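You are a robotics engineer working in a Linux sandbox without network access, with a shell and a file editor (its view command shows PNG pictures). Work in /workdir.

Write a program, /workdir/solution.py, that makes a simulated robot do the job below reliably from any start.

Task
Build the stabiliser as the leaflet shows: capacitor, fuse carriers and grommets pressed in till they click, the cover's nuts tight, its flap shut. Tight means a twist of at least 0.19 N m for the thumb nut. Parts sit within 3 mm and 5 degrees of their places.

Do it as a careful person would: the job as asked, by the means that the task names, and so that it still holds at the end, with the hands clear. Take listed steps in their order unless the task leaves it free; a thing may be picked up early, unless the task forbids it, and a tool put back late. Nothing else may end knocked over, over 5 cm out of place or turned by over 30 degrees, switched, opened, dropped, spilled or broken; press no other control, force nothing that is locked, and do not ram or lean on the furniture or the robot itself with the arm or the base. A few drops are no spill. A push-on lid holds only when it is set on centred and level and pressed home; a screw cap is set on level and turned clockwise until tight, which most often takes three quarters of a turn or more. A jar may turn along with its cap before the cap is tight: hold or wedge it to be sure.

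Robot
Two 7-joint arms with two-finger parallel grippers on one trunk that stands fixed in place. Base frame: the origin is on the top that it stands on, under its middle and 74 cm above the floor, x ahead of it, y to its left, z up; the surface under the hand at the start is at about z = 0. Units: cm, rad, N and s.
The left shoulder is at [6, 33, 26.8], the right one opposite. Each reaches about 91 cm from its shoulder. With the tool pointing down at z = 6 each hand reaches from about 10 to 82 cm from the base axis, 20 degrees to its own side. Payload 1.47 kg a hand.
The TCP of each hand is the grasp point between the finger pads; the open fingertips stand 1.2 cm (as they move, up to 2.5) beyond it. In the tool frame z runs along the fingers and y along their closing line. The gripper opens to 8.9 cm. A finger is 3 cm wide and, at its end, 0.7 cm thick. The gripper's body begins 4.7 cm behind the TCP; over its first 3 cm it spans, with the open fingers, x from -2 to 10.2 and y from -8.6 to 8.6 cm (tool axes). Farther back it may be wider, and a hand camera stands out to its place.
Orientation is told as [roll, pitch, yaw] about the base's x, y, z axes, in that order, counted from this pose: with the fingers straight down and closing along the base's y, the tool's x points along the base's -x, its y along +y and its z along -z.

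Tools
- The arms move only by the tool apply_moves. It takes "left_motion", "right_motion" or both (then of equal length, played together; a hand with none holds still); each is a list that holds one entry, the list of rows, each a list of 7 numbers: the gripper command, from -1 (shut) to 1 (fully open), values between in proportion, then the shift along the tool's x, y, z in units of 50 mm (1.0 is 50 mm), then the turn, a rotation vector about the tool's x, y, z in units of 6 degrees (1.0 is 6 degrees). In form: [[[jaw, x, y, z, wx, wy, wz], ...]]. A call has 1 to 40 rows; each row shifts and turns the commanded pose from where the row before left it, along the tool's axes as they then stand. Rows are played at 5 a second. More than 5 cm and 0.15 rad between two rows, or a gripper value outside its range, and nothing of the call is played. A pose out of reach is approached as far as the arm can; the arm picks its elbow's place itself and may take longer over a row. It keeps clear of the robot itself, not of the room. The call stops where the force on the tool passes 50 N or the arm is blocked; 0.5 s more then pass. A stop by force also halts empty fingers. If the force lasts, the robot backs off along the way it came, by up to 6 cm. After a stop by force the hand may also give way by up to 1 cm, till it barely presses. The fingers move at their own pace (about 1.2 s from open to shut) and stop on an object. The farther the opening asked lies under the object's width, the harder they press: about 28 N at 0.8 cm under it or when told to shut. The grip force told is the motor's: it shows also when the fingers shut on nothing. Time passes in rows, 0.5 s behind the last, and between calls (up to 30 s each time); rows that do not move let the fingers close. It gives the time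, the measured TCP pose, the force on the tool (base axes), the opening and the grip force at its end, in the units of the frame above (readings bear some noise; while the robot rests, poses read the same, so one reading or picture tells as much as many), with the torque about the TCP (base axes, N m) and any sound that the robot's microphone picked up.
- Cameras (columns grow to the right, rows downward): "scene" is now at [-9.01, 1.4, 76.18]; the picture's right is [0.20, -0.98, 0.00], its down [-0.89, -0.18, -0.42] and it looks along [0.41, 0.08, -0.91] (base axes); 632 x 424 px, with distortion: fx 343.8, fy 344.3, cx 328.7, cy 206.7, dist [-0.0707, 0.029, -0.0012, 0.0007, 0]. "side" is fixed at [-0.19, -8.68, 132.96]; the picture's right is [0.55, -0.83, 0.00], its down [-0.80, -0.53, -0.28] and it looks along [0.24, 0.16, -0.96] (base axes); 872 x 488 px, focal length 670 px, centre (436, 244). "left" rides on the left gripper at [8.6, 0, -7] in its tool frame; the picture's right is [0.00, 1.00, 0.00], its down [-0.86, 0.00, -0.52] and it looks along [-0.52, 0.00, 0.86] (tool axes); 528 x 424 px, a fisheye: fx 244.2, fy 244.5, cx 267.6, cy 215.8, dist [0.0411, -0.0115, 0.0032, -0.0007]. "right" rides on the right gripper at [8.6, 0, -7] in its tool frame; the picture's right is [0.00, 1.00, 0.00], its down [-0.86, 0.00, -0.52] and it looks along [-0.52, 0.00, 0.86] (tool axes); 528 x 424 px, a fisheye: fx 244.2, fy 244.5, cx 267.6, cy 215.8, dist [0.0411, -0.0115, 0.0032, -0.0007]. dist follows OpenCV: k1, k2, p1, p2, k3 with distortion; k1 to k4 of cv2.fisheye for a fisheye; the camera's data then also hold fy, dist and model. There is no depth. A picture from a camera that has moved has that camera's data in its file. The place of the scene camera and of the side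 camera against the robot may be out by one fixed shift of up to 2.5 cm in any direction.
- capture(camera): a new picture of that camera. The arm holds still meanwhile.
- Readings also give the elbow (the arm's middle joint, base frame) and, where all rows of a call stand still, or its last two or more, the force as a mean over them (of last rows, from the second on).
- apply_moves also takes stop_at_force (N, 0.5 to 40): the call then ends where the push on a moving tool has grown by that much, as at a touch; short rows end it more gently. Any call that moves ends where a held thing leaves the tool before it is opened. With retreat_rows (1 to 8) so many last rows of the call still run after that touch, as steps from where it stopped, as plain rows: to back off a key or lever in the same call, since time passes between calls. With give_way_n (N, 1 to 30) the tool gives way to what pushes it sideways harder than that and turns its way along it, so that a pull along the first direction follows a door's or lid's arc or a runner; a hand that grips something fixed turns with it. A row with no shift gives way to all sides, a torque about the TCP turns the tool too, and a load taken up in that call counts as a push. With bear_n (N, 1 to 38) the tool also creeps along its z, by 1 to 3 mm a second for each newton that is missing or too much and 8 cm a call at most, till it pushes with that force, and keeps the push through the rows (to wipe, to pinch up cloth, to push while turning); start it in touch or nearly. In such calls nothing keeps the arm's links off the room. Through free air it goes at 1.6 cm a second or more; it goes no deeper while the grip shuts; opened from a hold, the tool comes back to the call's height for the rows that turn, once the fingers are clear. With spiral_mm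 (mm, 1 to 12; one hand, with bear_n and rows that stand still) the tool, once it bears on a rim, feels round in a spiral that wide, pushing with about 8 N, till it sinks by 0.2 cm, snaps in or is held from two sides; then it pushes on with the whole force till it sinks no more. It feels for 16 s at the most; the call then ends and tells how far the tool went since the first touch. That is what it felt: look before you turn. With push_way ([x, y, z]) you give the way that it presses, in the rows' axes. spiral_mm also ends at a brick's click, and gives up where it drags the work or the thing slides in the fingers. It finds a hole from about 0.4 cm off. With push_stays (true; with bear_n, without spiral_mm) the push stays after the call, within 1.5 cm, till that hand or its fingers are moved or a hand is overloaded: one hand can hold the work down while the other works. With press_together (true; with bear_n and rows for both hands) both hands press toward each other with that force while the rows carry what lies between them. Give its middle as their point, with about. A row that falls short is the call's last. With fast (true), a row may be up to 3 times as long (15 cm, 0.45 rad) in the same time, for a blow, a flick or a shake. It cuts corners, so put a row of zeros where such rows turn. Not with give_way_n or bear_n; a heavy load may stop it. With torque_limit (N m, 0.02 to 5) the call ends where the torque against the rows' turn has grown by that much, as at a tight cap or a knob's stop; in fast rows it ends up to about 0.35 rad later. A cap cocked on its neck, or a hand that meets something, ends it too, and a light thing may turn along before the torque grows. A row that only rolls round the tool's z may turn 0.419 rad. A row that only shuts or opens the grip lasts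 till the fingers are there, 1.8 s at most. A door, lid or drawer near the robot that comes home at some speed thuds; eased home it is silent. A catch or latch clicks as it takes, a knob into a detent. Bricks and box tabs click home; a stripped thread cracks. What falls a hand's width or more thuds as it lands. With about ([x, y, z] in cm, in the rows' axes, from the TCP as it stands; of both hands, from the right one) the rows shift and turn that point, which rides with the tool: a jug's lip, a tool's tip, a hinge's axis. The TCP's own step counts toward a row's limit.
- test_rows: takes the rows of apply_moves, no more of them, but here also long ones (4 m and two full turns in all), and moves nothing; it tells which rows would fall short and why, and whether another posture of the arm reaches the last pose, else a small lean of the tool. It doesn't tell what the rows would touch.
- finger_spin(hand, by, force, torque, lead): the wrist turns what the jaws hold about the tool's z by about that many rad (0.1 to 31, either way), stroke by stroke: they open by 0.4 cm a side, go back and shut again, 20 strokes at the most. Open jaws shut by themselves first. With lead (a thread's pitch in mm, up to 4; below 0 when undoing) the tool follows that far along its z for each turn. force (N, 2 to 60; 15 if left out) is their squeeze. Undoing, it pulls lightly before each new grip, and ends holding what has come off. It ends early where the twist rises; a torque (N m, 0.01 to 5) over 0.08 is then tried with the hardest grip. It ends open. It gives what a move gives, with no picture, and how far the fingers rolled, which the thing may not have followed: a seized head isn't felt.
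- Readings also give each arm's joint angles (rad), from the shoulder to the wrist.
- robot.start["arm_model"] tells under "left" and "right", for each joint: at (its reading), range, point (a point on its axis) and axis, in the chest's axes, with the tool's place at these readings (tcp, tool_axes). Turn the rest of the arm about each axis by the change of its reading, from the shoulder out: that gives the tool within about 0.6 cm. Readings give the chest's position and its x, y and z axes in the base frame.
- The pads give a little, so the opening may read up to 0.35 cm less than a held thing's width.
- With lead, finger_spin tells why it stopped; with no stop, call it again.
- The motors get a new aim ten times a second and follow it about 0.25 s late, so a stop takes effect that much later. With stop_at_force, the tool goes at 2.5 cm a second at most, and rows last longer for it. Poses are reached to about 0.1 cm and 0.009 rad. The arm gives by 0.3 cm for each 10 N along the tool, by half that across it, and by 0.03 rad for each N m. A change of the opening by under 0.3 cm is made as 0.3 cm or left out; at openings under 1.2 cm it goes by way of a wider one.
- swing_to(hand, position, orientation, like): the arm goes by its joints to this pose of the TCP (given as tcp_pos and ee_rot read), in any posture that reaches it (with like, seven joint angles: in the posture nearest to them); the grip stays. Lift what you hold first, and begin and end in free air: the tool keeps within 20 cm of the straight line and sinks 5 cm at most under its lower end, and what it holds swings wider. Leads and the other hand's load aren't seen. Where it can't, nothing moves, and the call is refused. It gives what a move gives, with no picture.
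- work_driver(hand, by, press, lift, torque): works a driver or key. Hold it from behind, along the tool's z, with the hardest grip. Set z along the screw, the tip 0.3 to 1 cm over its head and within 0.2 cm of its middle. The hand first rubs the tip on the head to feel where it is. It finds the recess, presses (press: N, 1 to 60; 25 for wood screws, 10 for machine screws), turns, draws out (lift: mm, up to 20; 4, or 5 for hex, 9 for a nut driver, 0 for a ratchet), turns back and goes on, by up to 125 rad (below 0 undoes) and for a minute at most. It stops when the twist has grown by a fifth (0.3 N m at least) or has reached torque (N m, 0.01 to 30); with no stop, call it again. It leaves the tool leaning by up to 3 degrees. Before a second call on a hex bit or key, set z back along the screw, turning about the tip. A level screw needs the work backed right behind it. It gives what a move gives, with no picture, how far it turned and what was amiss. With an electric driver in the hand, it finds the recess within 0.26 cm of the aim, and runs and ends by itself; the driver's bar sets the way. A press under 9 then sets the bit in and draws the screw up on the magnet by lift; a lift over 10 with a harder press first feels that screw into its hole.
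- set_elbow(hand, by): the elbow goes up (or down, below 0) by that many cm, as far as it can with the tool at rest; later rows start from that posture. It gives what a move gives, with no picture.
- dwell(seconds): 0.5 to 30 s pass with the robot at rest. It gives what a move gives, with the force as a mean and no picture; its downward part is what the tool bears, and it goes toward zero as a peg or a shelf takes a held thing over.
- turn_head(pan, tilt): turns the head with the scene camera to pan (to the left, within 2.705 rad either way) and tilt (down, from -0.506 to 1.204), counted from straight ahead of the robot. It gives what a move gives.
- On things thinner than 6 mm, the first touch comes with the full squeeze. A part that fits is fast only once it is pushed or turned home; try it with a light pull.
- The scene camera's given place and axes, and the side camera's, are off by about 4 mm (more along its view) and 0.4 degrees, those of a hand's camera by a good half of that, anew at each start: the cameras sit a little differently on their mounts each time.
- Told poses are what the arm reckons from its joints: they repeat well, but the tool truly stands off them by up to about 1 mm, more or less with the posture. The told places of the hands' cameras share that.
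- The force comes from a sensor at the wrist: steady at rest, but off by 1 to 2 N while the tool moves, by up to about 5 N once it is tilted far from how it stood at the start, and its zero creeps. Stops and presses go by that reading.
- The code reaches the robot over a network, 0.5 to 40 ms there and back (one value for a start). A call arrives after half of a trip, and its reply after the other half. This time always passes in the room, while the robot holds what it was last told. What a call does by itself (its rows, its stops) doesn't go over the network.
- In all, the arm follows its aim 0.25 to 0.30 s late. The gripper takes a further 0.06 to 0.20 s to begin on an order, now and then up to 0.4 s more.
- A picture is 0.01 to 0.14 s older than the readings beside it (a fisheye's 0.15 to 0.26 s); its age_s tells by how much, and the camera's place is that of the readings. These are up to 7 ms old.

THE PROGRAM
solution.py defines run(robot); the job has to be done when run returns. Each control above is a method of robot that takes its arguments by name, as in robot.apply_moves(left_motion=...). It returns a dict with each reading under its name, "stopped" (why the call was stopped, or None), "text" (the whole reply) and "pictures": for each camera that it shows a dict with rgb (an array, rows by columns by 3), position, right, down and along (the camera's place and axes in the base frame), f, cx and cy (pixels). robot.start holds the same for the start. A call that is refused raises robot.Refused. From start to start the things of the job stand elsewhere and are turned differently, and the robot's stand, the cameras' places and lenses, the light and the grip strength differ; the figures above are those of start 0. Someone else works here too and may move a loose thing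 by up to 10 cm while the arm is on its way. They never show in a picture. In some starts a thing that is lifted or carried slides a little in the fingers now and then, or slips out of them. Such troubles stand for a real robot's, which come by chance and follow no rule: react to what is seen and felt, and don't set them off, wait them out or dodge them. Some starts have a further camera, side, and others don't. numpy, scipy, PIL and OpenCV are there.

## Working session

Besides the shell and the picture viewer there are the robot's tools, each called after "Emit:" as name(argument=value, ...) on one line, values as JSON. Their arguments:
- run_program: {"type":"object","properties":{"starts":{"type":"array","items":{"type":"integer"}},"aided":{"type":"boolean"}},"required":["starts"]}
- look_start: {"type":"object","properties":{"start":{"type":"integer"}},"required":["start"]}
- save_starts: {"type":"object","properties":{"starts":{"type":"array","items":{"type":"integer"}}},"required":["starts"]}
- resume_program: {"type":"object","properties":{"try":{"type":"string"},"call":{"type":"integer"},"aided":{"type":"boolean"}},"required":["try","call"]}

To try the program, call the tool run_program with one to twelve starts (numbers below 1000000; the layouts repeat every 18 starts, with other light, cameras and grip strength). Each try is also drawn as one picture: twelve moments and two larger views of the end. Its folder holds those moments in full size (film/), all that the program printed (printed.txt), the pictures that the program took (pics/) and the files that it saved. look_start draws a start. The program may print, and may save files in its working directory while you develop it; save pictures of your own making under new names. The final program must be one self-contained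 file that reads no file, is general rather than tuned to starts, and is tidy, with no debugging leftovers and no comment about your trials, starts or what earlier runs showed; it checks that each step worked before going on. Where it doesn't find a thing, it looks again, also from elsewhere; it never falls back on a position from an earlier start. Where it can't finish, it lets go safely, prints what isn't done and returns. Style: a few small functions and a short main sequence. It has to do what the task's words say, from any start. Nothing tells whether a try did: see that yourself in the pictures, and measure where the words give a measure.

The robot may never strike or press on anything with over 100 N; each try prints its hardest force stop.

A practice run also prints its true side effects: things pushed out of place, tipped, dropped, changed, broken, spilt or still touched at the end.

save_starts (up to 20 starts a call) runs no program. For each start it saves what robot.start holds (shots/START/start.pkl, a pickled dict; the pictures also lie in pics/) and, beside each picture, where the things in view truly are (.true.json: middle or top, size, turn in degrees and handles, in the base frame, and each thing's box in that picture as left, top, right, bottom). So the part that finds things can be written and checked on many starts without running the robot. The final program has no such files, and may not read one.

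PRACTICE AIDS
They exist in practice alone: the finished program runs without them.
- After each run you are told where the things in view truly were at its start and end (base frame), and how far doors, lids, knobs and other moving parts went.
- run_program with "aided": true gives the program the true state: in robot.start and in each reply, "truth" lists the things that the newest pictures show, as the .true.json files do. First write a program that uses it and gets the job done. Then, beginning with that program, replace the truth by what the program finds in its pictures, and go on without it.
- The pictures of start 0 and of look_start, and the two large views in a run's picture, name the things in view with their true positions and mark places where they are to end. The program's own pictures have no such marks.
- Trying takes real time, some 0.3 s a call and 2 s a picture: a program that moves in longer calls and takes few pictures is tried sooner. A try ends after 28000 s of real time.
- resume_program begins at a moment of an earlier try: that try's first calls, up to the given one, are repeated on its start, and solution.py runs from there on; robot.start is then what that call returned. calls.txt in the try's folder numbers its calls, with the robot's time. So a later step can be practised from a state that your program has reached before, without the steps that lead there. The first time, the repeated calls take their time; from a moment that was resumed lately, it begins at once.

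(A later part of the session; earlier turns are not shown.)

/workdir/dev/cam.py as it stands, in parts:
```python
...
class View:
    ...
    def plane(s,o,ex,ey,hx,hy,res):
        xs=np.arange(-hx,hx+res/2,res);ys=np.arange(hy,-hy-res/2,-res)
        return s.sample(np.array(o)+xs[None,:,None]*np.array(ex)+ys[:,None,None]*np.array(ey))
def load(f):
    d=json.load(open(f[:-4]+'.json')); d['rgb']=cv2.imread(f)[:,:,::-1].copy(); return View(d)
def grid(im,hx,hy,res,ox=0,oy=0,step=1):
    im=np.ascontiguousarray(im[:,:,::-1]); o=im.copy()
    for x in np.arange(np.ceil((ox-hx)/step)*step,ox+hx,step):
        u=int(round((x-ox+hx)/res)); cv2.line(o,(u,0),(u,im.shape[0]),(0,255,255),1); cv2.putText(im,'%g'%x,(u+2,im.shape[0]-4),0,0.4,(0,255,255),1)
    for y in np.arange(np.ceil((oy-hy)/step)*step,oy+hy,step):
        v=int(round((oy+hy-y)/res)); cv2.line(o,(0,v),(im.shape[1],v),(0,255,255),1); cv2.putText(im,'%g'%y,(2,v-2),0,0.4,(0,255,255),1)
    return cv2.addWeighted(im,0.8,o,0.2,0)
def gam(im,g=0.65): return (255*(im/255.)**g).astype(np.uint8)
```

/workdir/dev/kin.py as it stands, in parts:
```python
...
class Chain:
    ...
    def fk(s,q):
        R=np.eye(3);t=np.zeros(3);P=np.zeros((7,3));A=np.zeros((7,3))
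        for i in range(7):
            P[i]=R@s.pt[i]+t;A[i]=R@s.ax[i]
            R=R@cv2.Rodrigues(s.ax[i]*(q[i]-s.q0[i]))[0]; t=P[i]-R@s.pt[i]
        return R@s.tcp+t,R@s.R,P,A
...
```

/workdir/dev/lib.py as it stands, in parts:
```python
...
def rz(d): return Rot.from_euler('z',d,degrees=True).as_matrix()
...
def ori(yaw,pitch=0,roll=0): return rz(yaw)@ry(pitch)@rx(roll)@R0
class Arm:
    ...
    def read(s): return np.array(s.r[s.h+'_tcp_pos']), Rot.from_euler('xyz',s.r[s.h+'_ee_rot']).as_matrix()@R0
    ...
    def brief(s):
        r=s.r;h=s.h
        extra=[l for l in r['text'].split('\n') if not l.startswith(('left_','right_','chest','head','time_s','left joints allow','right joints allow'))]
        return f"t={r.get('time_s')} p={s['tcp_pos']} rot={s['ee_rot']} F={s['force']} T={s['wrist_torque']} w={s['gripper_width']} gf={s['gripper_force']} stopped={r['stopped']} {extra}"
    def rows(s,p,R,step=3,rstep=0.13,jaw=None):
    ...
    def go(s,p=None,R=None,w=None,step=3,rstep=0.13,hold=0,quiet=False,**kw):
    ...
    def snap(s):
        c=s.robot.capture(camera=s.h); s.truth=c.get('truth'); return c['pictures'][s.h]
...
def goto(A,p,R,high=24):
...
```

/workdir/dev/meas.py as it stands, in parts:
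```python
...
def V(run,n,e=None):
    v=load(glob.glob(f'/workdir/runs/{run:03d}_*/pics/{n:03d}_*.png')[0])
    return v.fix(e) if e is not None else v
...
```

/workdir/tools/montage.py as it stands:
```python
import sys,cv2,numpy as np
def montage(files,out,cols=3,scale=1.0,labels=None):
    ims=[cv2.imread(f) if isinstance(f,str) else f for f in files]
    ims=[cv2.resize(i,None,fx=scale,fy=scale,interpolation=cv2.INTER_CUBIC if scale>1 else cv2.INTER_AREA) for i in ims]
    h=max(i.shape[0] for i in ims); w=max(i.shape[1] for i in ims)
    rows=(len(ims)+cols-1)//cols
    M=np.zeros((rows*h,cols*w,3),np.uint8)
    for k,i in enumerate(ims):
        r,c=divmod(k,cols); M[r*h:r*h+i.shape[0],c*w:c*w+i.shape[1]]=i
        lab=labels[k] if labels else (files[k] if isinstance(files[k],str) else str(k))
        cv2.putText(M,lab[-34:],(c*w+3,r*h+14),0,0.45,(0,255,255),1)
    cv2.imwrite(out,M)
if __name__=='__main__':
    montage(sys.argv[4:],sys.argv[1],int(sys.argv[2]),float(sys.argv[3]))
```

View /workdir/v/m.png

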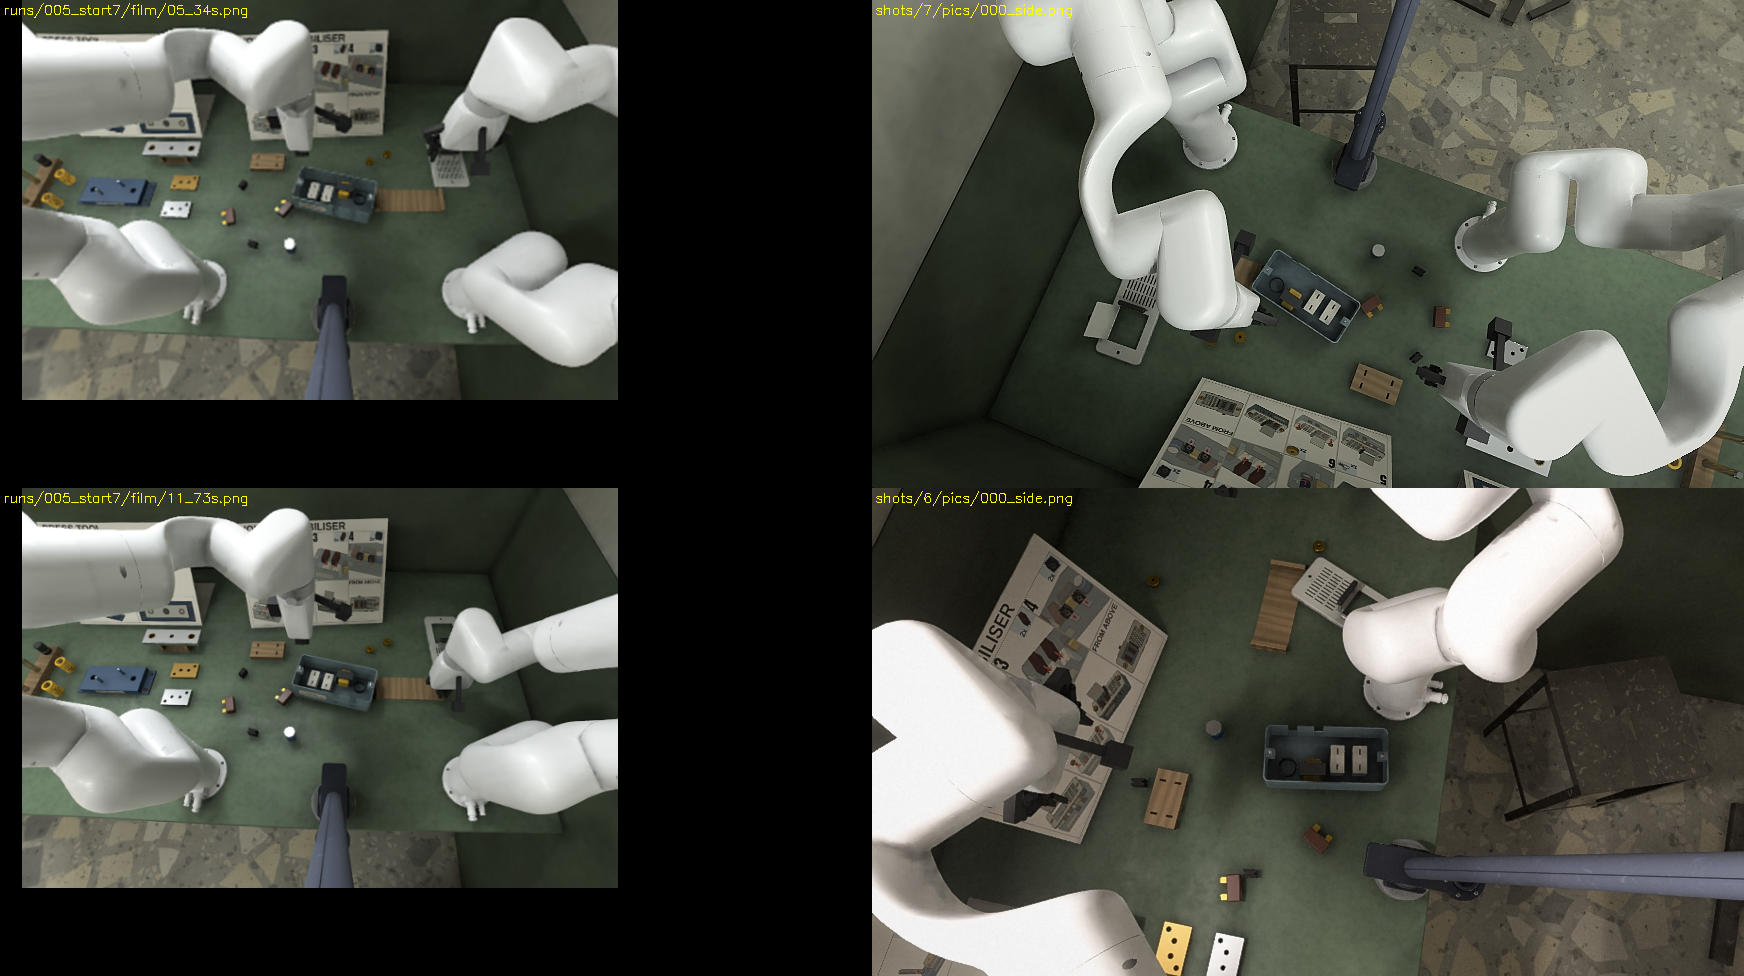

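```bash
cd /workdir; python3 - <<'E'
import sys; sys.path[:0]=['dev']
from meas import *
import pickle
from kin import Chain
st=pickle.load(open('shots/7/start.pkl','rb'));c=Chain(st,'right')
p,R,P,A=c.fk([0.443, -0.829, -0.155, 2.662, -0.127, 1.312, -2.777]);print(P[3],A[3],P[4])
ims=[]
for f in ['runs/004_start7/pics/048_right.png']+[f'shots/{s}/pics/000_scene.png' for s in (7,0,1,4,8,9,12)]:
    v=load(f);ims.append(grid(gam(v.plane([-0+40,-25,0],[1,0,0],[0,1,0],50,60,.22)),50,60,.22,40,-25,10))
montage(ims,'v/m.png',4,1)
E
```

```text
[-10.013 -41.478  50.419] [-0.329  0.937  0.114] [ 23.023 -29.684  48.817]
```

View /workdir/v/m.png

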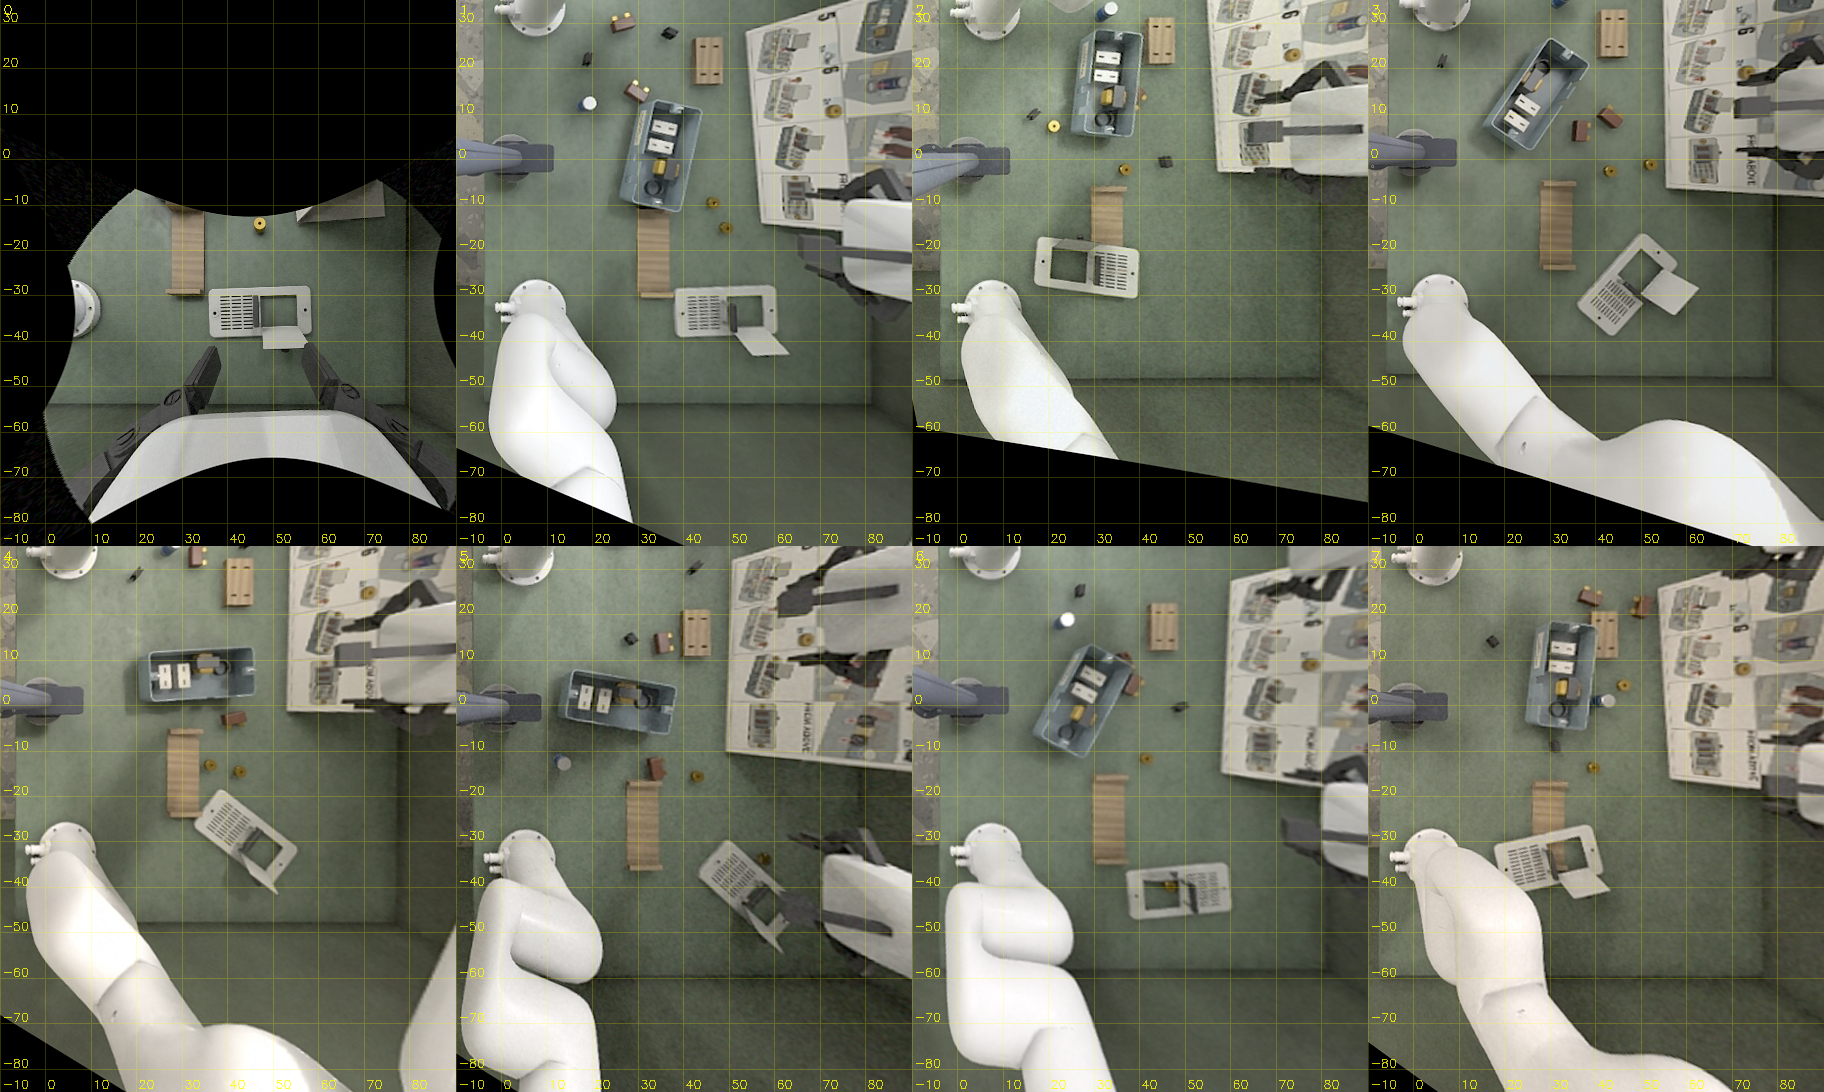

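```bash
cd /workdir; python3 - <<'E'
import sys; sys.path[:0]=['dev']
from meas import *
from lib import ori
xr=np.load('dev/xr7.npy')
ims=[]
for n in (13,17,20,24):
    Q=ori(90);v=V(5,n,xr);ims.append(grid(gam(v.plane(np.array([32.96,8.05,22])+Q@[1.2,0,-5],-Q[:,1],Q[:,2],10,9,.042),.5),10,9,.042,0,-5))
for n in (6,8):
    Q=ori(0);v=V(5,n,xr);ims.append(grid(gam(v.plane(np.array([35,8,22])+Q@[3,0,-8],Q[:,0],Q[:,2],10,12,.056),.5),10,12,.056,3,-8))
montage(ims,'v/m.png',3,1)
E
```

```text
(no output)
```

View /workdir/v/m.png

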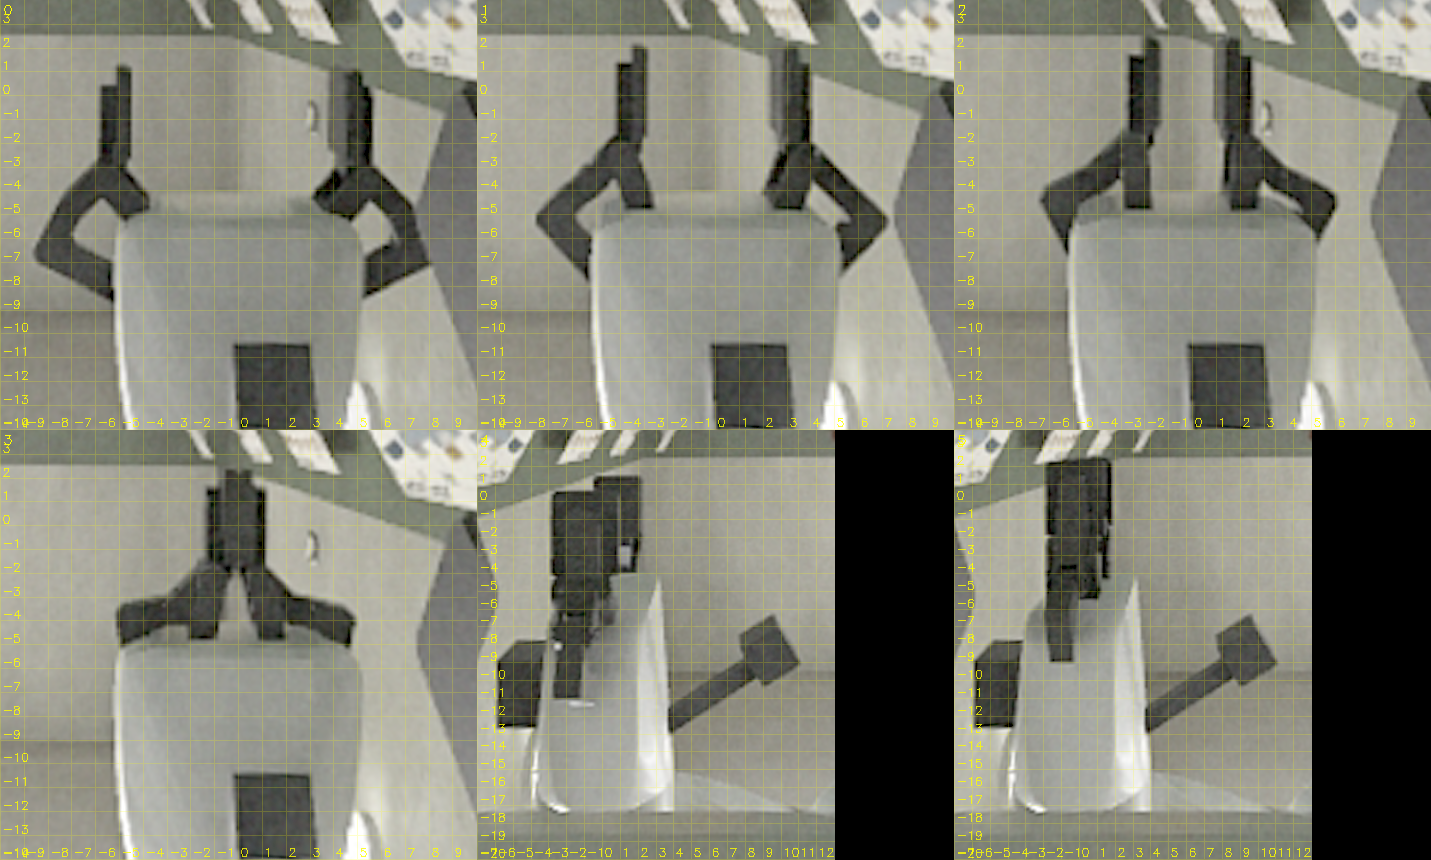

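```bash
cd /workdir
python3 - <<'E'
import re
s=open('/workdir/dev/lib.py').read()
s=s.replace("""return f"t={r.get('time_s')}""","""extra=[e[:260] for e in extra if not e.startswith(('stopped in','hardest','stops so'))]
        return f"t={r.get('time_s')}""").replace("stopped={r['stopped']}","stopped={str(r['stopped'])[:90]}")
s+='''
def tip(w): return -3.3+np.sqrt(5.8**2-(w/2-.8)**2)
def show(A,name):
    print('   TRUE',[(t['centre'],t.get('yaw'),t.get('tilt'),t.get('foot_top_z'),t.get('now')) for t in A.r.get('truth',[]) if t['name']==name])
C7=np.array([31.236,.529,0])+rz(-102.33)@[.1,0,0]; Y7=-102.33
def c7(x,y,z): return C7+rz(Y7)@[x,y,z]
'''
open('/workdir/dev/lib.py','w').write(s)
E
cat > solution.py <<'E'
import sys; sys.path.insert(0,'/workdir/dev')
from lib import *
def run(robot):
    L,R=Arm(robot,'left'),Arm(robot,'right')
    R.go([42,-22,32],quiet=True)
    goto(L,[16.39,11.46,9],ori(0)); L.go(w=4.5,hold=5,quiet=True)
    L.go([16.39,11.46,2.8+tip(2.7)],hold=2); L.go(w=0); L.snap()
    L.go(L.p+[0,0,10]); L.snap()
    goto(L,c7(6.8,1.4,12),ori(Y7),high=16); L.snap()
    L.go(c7(6.8,1.4,8.2),hold=2); L.snap()
    L.go(c7(6.8,1.4,4),step=.2,stop_at_force=3); show(L,'capacitor')
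    L.go(c7(6.8,1.4,4),step=.1,stop_at_force=8); show(L,'capacitor')
    L.go(c7(6.8,1.4,4),step=.1,stop_at_force=8); show(L,'capacitor')
    L.go(hold=10,bear_n=28); show(L,'capacitor')
    L.go(w=3.5,hold=3); L.go(L.p+[0,0,10]); L.snap(); show(L,'capacitor')
    for k,(g,yaw,x) in enumerate((([34.8,27.1],-28,1.4),([17,21.6],-102,6.02))):
        goto(L,[*g,6],ori(yaw),high=16); L.go(w=3,hold=5,quiet=True); L.snap()
        L.go([*g,.7+tip(1.3)],hold=2); L.go(w=0); L.snap()
        L.go(L.p+[0,0,13]); L.snap()
        goto(L,c7(x,-4.9,12),ori(Y7),high=16); L.snap()
        L.go(c7(x,-4.9,10.2),hold=2); L.snap()
        L.go(c7(x,-4.9,5),step=.2,stop_at_force=3); show(L,'cable grommet')
        L.go(hold=10,bear_n=25,spiral_mm=3); show(L,'cable grommet')
        L.go(w=2.5,hold=3); L.go(L.p+[0,0,10]); L.snap(); show(L,'cable grommet')
E
```

```text
(no output)
```

Emit:
run_program(starts=[7], aided=true)

```text
start 7: the program ran to its end; ended at 100 s after 59 calls; force stops 0; side effects: none; picture: runs/006_start7/film.png
truly, at the start (base frame, cm): stabiliser case middle [31.2, 0.5, 4.1], turned -102.0 degrees; painted cover middle [47.3, -33.5, 2.1], turned 92.0 degrees; capacitor middle [16.4, 11.5, 2.3], turned -85.0 degrees; fuse carrier middle [24.7, 29.6, 1.0], turned -75.0 degrees; fuse carrier middle [27.9, 14.5, 1.0], turned -129.0 degrees; cable grommet middle [34.8, 27.1, 1.2], turned -28.0 degrees; cable grommet middle [17.0, 21.6, 1.2], turned -102.0 degrees; thumb nut middle [44.3, -9.8, 0.7], turned 75.0 degrees; thumb nut middle [47.2, -15.2, 0.7], turned 37.0 degrees; stripper plate middle [35.6, 45.0, 0.5], turned -90.0 degrees; punch holder middle [45.1, 50.0, 2.8], turned -90.0 degrees; die plate middle [26.6, 45.0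, 0.7], turned -90.0 degrees; leaflet middle [63.2, 7.5, 13.3], turned -86.0 degrees; fuse flap middle [51.5, -38.4, 4.4], turned to 114.1 degrees (shut 0.0, open 110.0)
truly, at the end (base frame, cm): stabiliser case middle [31.0, 0.5, 4.1], turned -103.0 degrees; painted cover middle [47.3, -33.5, 2.1], turned 92.0 degrees; capacitor middle [30.8, -6.4, 3.1], turned 174.0 degrees; fuse carrier middle [24.7, 29.6, 1.0], turned -75.0 degrees; fuse carrier middle [27.9, 14.5, 1.0], turned -129.0 degrees; cable grommet middle [25.9, 0.2, 4.5], turned -102.0 degrees; cable grommet middle [9.7, 23.0, 1.2], turned -112.0 degrees; thumb nut middle [44.3, -9.8, 0.7], turned 75.0 degrees; thumb nut middle [47.2, -15.2, 0.7], turned 37.0 degrees; fuse flap middle [51.5, -38.4, 4.4], turned to 114.1 degrees (shut 0.0, open 110.0); leaflet middle [63.2, 7.5, 13.3], turned -86.0 degrees
truly, parts that move: fuse flap turns from 0 (shut) to 110 (open) degrees: 114.1 at the start, 114.1 to 114.1 on the way, 114.1 at the end
 0.01, 0.0] w=2.48 gf=0.1 stopped=None []
go left [25.95  0.28 16.47] {} t=63.9 p=[25.93, 0.27, 16.55] rot=[0.012, -0.009, -1.789] F=[-0.3, -0.6, -0.1] T=[0.07, -0.04, 0.02] w=2.48 gf=0.1 stopped=None []
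   TRUE [([25.9, 0.2, 4.5], -102.0, 0, [3.3, 5.7], None), ([17.0, 21.6, 1.2], -102.0, 0, [0.0, 2.4], None)]
unreachable [17.  21.6  6. ] 0.39463348169263984
go left [17.  21.6  3.2] {} t=69.4 p=[18.21, 18.42, 5.13] rot=[0.012, -0.007, -1.787] F=[-0.3, 0.1, -0.2] T=[0.0, -0.02, 0.0] w=3.0 gf=0.0 stopped=None ["left hand out of reach, approached as far as the arm can: row 8 (row 8: the arm would meet the robot's body; short by 1.0 cm and 0.0 rad)"]
go left [18.21 18.42  5.13] {} t=70.7 p=[18.26, 18.41, 5.13] rot=[0.012, -0.007, -1.787] F=[-0.4, -0.1, -0.4] T=[0.02, -0.04, 0.0] w=0.0 gf=22.5 stopped=None []
go left [18.21 18.42 18.13] {} t=72.3 p=[18.2, 18.39, 18.17] rot=[0.014, -0.009, -1.789] F=[0.0, 0.2, -0.2] T=[-0.02, 0.01, 0.0] w=0.0 gf=22.7 stopped=None []
swing left [25.14 -4.4  16.  ] t=74.4 p=[25.16, -4.46, 15.97] rot=[-0.002, -0.002, -1.784] F=[0.1, -0.1, -0.3] T=[0.02, 0.05, 0.01] w=0.0 gf=22.1 stopped=None [] [1.089, -0.073, 0.009, 2.332, 0.003, 0.883, 2.454]
go left [25.14 -4.4  10.2 ] {} t=77.0 p=[25.15, -4.37, 10.22] rot=[0.0, -0.002, -1.784] F=[-0.2, -0.2, -0.2] T=[0.04, 0.0, 0.0] w=0.0 gf=22.8 stopped=None []
go left [25.14 -4.4   5.  ] {'stop_at_force': 3} t=79.1 p=[25.13, -4.39, 9.06] rot=[0.0, -0.002, -1.784] F=[-0.4, 0.6, 0.8] T=[-0.02, -0.01, 0.0] w=0.0 gf=22.4 stopped=stopped in row 8 (left hand): the force on the tool changed by as much as was asked; the c []
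   TRUE [([25.9, 0.2, 4.5], -102.0, 0, [3.3, 5.7], None), ([9.7, 23.0, 1.2], -112.0, 0, [0.0, 2.4], None)]
go left [25.13 -4.39  9.06] {'bear_n': 25, 'spiral_mm': 3} t=96.2 p=[25.46, -4.06, 9.08] rot=[-0.004, 0.0, -1.791] F=[-3.6, 1.5, 6.3] T=[0.04, 0.04, -0.01] w=0.0 gf=22.7 stopped=None ['the left tool went since the first touch: [0.32, 0.35, 0.0]']
   TRUE [([25.9, 0.2, 4.5], -102.0, 0, [3.3, 5.7], None), ([9.7, 23.0, 1.2], -112.0, 0, [0.0, 2.4], None)]
go left [25.46 -4.06  9.08] {} t=98.4 p=[25.45, -4.03, 9.08] rot=[-0.005, 0.0, -1.791] F=[-0.4, -0.1, -0.4] T=[0.03, -0.04, -0.01] w=2.48 gf=0.1 stopped=None []
go left [25.46 -4.06 19.08] {} t=99.8 p=[25.56, -4.04, 18.84] rot=[-0.005, -0.002, -1.791] F=[-0.2, 0.1, -0.4] T=[0.0, -0.02, -0.01] w=2.48 gf=0.0 stopped=None []
   TRUE [([25.9, 0.2, 4.5], -102.0, 0, [3.3, 5.7], None), ([9.7, 23.0, 1.2], -112.0, 0, [0.0, 2.4], None)]
```

```bash
cd /workdir; cut -c1-480 runs/006_start7/printed.txt | grep -v ^swing | head -22
```

```text
go left [16.39 11.46  5.27] {} t=9.1 p=[16.39, 11.45, 5.26] rot=[-0.002, -0.002, 0.002] F=[-0.3, 0.0, -0.1] T=[0.0, -0.03, 0.01] w=4.52 gf=0.1 stopped=None []
go left [16.39 11.46  5.27] {} t=10.4 p=[16.39, 11.45, 5.27] rot=[-0.002, -0.002, 0.002] F=[-0.1, 0.2, 0.1] T=[-0.02, 0.0, 0.0] w=2.76 gf=27.2 stopped=None []
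go left [16.39 11.46 15.27] {} t=11.8 p=[16.32, 11.53, 15.28] rot=[0.0, 0.0, 0.002] F=[-0.1, 0.1, -1.0] T=[-0.02, 0.0, 0.0] w=2.76 gf=27.7 stopped=None []
go left [31.13 -6.51  8.2 ] {} t=20.9 p=[31.12, -6.48, 8.21] rot=[0.0, 0.002, -1.789] F=[-0.4, -0.1, -0.7] T=[0.01, -0.04, 0.0] w=2.76 gf=27.8 stopped=None []
go left [31.13 -6.51  4.  ] {'stop_at_force': 3} t=23.9 p=[31.14, -6.51, 6.2] rot=[0.0, 0.002, -1.789] F=[-0.2, 0.4, 0.6] T=[-0.04, -0.01, 0.01] w=2.76 gf=28.2 stopped=stopped in row 12 (left hand): the force on the tool changed by as much as was asked; the  []
   TRUE [([31.1, -6.5, 3.2], 172.0, 0, [0.9, 5.5], None)]
go left [31.13 -6.51  4.  ] {'stop_at_force': 8} t=25.5 p=[31.14, -6.51, 6.2] rot=[0.0, 0.002, -1.789] F=[-0.2, 0.2, 1.1] T=[0.01, 0.0, 0.0] w=2.76 gf=28.0 stopped=stopped in row 5 (left hand): the force on the tool changed by as much as was asked; the c []
   TRUE [([31.1, -6.5, 3.2], 172.0, 0, [0.9, 5.5], None)]
go left [31.13 -6.51  4.  ] {'stop_at_force': 8} t=27.1 p=[31.14, -6.51, 6.2] rot=[0.0, 0.002, -1.789] F=[-0.3, 0.5, 1.1] T=[-0.02, -0.01, 0.0] w=2.76 gf=27.6 stopped=stopped in row 5 (left hand): the force on the tool changed by as much as was asked; the c []
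   TRUE [([31.1, -6.5, 3.2], 172.0, 0, [0.9, 5.4], None)]
go left [31.14 -6.51  6.2 ] {'bear_n': 28} t=29.8 p=[31.1, -6.8, 5.07] rot=[-0.002, -0.002, -1.794] F=[-7.8, 6.0, 24.3] T=[0.2, 0.25, -0.03] w=2.76 gf=27.8 stopped=None ['heard: snap']
   TRUE [([31.1, -6.5, 3.1], 174.0, 1, [0.8, 5.4], None)]
go left [31.1  -6.8   5.07] {} t=32.0 p=[31.1, -6.77, 5.05] rot=[0.0, -0.005, -1.795] F=[-0.2, 0.1, 0.1] T=[-0.01, -0.02, 0.01] w=3.51 gf=0.1 stopped=None []
go left [31.1  -6.8  15.07] {} t=33.4 p=[31.13, -6.46, 13.89] rot=[0.002, -0.002, -1.785] F=[-0.3, 0.4, 0.2] T=[-0.05, -0.02, -0.02] w=3.51 gf=0.0 stopped=None []
   TRUE [([31.1, -6.5, 3.1], 174.0, 0, [0.8, 5.3], None)]
go left [34.8 27.1  3.2] {} t=41.0 p=[34.76, 27.05, 3.16] rot=[0.0, -0.002, -0.49] F=[-0.2, 0.3, -0.1] T=[-0.04, -0.01, 0.0] w=3.0 gf=0.1 stopped=None []
go left [34.8 27.1  3.2] {} t=42.3 p=[34.76, 27.05, 3.16] rot=[0.0, -0.002, -0.49] F=[-0.3, 0.2, 0.0] T=[-0.02, -0.04, 0.0] w=1.27 gf=27.5 stopped=None []
go left [34.8 27.1 16.2] {} t=43.9 p=[34.77, 27.09, 16.16] rot=[-0.002, -0.002, -0.49] F=[-0.4, -0.1, -0.5] T=[0.02, -0.05, -0.01] w=1.27 gf=27.6 stopped=None []
go left [26.13  0.11 10.2 ] {} t=48.3 p=[26.13, 0.15, 10.2] rot=[0.001, -0.002, -1.782] F=[-0.3, 0.1, -0.4] T=[-0.01, -0.03, 0.0] w=1.27 gf=28.1 stopped=None []
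go left [26.13  0.11  5.  ] {'stop_at_force': 3} t=52.9 p=[26.17, 0.13, 6.62] rot=[0.001, -0.002, -1.782] F=[-0.1, 0.3, 0.5] T=[0.0, 0.01, 0.01] w=1.27 gf=27.9 stopped=stopped in row 20 (left hand): the force on the tool changed by as much as was asked; the  []
   TRUE [([26.1, 0.1, 4.6], -102.0, 0, [3.4, 5.8], None), ([17.0, 21.6, 1.2], -102.0, 0, [0.0, 2.4], None)]
go left [26.17  0.13  6.62] {'bear_n': 25, 'spiral_mm': 3} t=60.8 p=[25.95, 0.28, 6.47] rot=[0.009, -0.004, -1.789] F=[0.2, -0.5, 0.2] T=[0.03, 0.03, -0.03] w=1.27 gf=27.8 stopped=stopped in row 11 (left hand): it sank and bears again, or is held from two sides; the com ['the left tool went since the first touch: [-0.22, 0.17, -0.11]', 'heard: snap']
```

```bash
cd /workdir
cat > solution.py <<'E'
import sys; sys.path.insert(0,'/workdir/dev')
from lib import *
def run(robot):
    L,R=Arm(robot,'left'),Arm(robot,'right')
    L.go([35,50,32],quiet=True)
    a=np.radians(35)
    G=np.array([[np.cos(a),0,-np.sin(a)],[0,-1,0],[-np.sin(a),0,-np.cos(a)]]).T
    g=np.array([.4,0,1.0])-tip(4.6)*G[:,2]
    zc=rz(-75)[:,0];Rc=np.array([[0,0,1],np.cross(zc,[0,0,1]),zc]).T;pc=np.array([24.7,29.55,1])-.65*zc
    p=pc+Rc@g;Q=Rc@G
    goto(R,p+[0,0,6],Q); R.go(w=6,hold=4); R.snap()
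    R.go(p,hold=2); R.go(w=0); R.snap(); R.go(p+[0,0,10]); R.snap();show(R,'fuse carrier')
    Rc=rz(Y7+180);p=c7(-2.1,0,3.4)+Rc@g;Q=Rc@G
    goto(R,p+[0,0,7],Q); R.snap();show(R,'fuse carrier')
    R.go(p+[0,0,1.8],hold=2);R.snap();show(R,'fuse carrier')
    R.go(p-[0,0,1],step=.15,stop_at_force=3);show(R,'fuse carrier');print(p)
    R.go(p-[0,0,1],step=.15,stop_at_force=10);show(R,'fuse carrier')
    R.go(p-[0,0,1],step=.15,stop_at_force=22);show(R,'fuse carrier')
    R.go(w=5.5,hold=3);R.go(R.p+[0,0,12]);R.snap();show(R,'fuse carrier')
    # cover
    Cc=np.array([47.312,-33.542,0]);Rc=rz(182.33)
    for G in (ori(90),):
        g=np.array([.8,0,2.6+tip(1.1)])
        goto(R,Cc+Rc@g+[0,0,7],Rc@G);R.go(w=3,hold=5);R.snap()
        R.go(Cc+Rc@g,hold=2);R.go(w=0);R.snap();R.go(R.p+[0,0,12]);R.snap();show(R,'painted cover')
        p=c7(0,0,6)+rz(Y7)@g
        goto(R,p+[0,0,5],rz(Y7)@G);R.snap();show(R,'painted cover');print(p)
        R.go(p-[0,0,1],step=.2,stop_at_force=4);show(R,'painted cover')
        R.go(w=3,hold=3);R.go(R.p+[0,0,10]);R.snap();show(R,'painted cover')
    for n,x in (([44.34,-9.82],9.55),):
        goto(R,[*n,7],ori(-45));R.go(w=4,hold=4)
        R.go([*n,.3+tip(2.4)],hold=2);R.go(w=0);R.snap();R.go(R.p+[0,0,12]);R.snap()
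        goto(R,c7(x,0,12),ori(-45));R.snap();show(R,'thumb nut')
        R.go(c7(x,0,8),step=.15,stop_at_force=3);show(R,'thumb nut')
        for i in range(3):
            R.r=robot.finger_spin(hand='right',by=12,force=15,torque=.25,lead=.8);print(R.brief());R.snap();show(R,'thumb nut');show(R,'stabiliser case')
E
```

```text
(no output)
```

Emit:
run_program(starts=[7], aided=true)

```text
start 7: the program ran to its end; ended at 214 s after 60 calls; force stops 0; side effects: none; picture: runs/007_start7/film.png
truly, at the start (base frame, cm): stabiliser case middle [31.2, 0.5, 4.1], turned -102.0 degrees; painted cover middle [47.3, -33.5, 2.1], turned 92.0 degrees; capacitor middle [16.4, 11.5, 2.3], turned -85.0 degrees; fuse carrier middle [24.7, 29.6, 1.0], turned -75.0 degrees; fuse carrier middle [27.9, 14.5, 1.0], turned -129.0 degrees; cable grommet middle [34.8, 27.1, 1.2], turned -28.0 degrees; cable grommet middle [17.0, 21.6, 1.2], turned -102.0 degrees; thumb nut middle [44.3, -9.8, 0.7], turned 75.0 degrees; thumb nut middle [47.2, -15.2, 0.7], turned 37.0 degrees; stripper plate middle [35.6, 45.0, 0.5], turned -90.0 degrees; punch holder middle [45.1, 50.0, 2.8], turned -90.0 degrees; die plate middle [26.6, 45.0, 0.7], turned -90.0 degrees; leaflet middle [63.2, 7.5, 13.3], turned -86.0 degrees; fuse flap middle [51.5, -38.4, 4.4], turned to 114.1 degrees (shut 0.0, open 110.0)
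truly, at the end (base frame, cm): stabiliser case middle [31.1, 0.4, 4.1], turned -103.0 degrees; painted cover middle [50.0, -41.0, 2.1], turned 100.0 degrees; capacitor middle [16.4, 11.5, 2.3], turned -85.0 degrees; fuse carrier middle [21.9, 28.3, 1.0], turned -134.0 degrees; fuse carrier middle [27.9, 14.5, 1.0], turned -129.0 degrees; cable grommet middle [34.8, 27.1, 1.2], turned -28.0 degrees; cable grommet middle [17.0, 21.6, 1.2], turned -102.0 degrees; thumb nut middle [29.1, -8.9, 7.6], turned 173.0 degrees; thumb nut middle [47.2, -15.2, 0.7], turned 37.0 degrees; punch holder middle [45.1, 50.0, 2.8], turned -90.0 degrees; stripper plate middle [35.6, 45.0, 0.5], turned -90.0 degrees; die plate middle [26.6, 45.0, 0.7], turned -90.0 degrees; leaflet middle [63.2, 7.5, 13.3], turned -86.0 degrees; leaflet middle [62.4, 65.0, 13.3], turned -90.0 degrees; die spring middle [35.6, 81.8, 2.3], turned -90.0 degrees; die spring middle [27.6, 81.8, 2.3], turned -90.0 degrees
truly, parts that move: fuse flap turns from 0 (shut) to 110 (open) degrees: 114.1 at the start, 114.1 to 115 on the way, 115 at the end
8 p=[44.27, -9.72, 24.07] rot=[0.0, 0.002, -0.784] F=[0.2, 0.3, -0.3] T=[-0.05, 0.02, 0.0] w=3.0 gf=0.1 stopped=None [] [0.654, -0.079, -0.105, 2.093, -0.007, 1.129, -1.805]
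go right [44.34 -9.82  7.  ] {} t=67.7 p=[44.39, -9.86, 7.01] rot=[0.0, 0.002, -0.786] F=[0.0, 0.2, 0.2] T=[-0.03, 0.0, 0.0] w=4.0 gf=0.0 stopped=None []
go right [44.34 -9.82  2.79] {} t=69.0 p=[44.33, -9.83, 2.77] rot=[-0.002, 0.002, -0.786] F=[0.0, 0.4, -0.3] T=[-0.06, 0.0, 0.01] w=4.0 gf=0.0 stopped=None []
go right [44.34 -9.82  2.79] {} t=70.4 p=[44.33, -9.83, 2.78] rot=[-0.002, 0.002, -0.786] F=[-0.2, 0.2, -0.1] T=[-0.05, 0.01, 0.01] w=2.48 gf=27.5 stopped=None []
go right [44.34 -9.82 14.79] {} t=71.8 p=[44.29, -9.84, 14.83] rot=[-0.002, 0.002, -0.786] F=[0.2, 0.5, -1.1] T=[-0.06, 0.03, -0.01] w=2.48 gf=27.5 stopped=None []
swing right [29.18 -8.9  24.  ] t=74.3 p=[29.17, -8.9, 24.01] rot=[-0.002, 0.002, -0.784] F=[0.1, 0.4, -0.6] T=[-0.06, 0.02, 0.02] w=2.48 gf=27.7 stopped=None [] [0.799, -0.469, 0.003, 2.452, 0.003, 1.161, -1.555]
   TRUE [([29.1, -8.9, 10.0], 75.0, 0, [9.3, 10.7], None), ([47.2, -15.2, 0.7], 37.0, 0, [0.0, 1.4], None)]
go right [29.18 -8.9   8.  ] {'stop_at_force': 3} t=79.3 p=[29.14, -8.9, 10.29] rot=[-0.002, 0.002, -0.784] F=[-0.2, 0.0, 0.1] T=[-0.04, 0.01, 0.0] w=2.48 gf=27.9 stopped=stopped in row 13 (right hand): the force on the tool changed by as much as was asked; the []
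   TRUE [([29.1, -8.9, 8.2], 75.0, 0, [7.5, 8.9], None), ([47.2, -15.2, 0.7], 37.0, 0, [0.0, 1.4], None)]
t=120.7 p=[29.1, -8.93, 10.11] rot=[0.002, 0.002, 2.915] F=[0.0, 0.3, -0.2] T=[-0.05, 0.0, 0.01] w=3.79 gf=0.0 stopped=None ['fingers rolled: 12.008', 'strokes: 5']
   TRUE [([29.1, -8.9, 8.0], 107.0, 0, [7.3, 8.7], None), ([47.2, -15.2, 0.7], 37.0, 0, [0.0, 1.4], None)]
   TRUE [([31.2, 0.4, 4.1], -103.0, 0, [0.0, 8.2], None)]
t=171.4 p=[29.09, -8.9, 9.93] rot=[0.009, -0.004, -2.817] F=[0.1, 0.4, -0.1] T=[-0.06, 0.02, 0.01] w=3.79 gf=0.1 stopped=None ['fingers rolled: 12.008', 'strokes: 6']
   TRUE [([29.1, -8.9, 7.8], 139.0, 0, [7.1, 8.5], None), ([47.2, -15.2, 0.7], 37.0, 0, [0.0, 1.4], None)]
   TRUE [([31.1, 0.4, 4.1], -103.0, 0, [0.0, 8.2], None)]
t=213.7 p=[29.11, -8.91, 9.62] rot=[0.004, 0.009, 0.885] F=[-0.1, 0.6, -0.1] T=[-0.1, -0.01, 0.0] w=3.79 gf=0.1 stopped=None ['fingers rolled: 12.008', 'strokes: 5']
   TRUE [([29.1, -8.9, 7.6], 173.0, 0, [6.9, 8.3], None), ([47.2, -15.2, 0.7], 37.0, 0, [0.0, 1.4], None)]
   TRUE [([31.1, 0.4, 4.1], -103.0, 0, [0.0, 8.2], None)]
```

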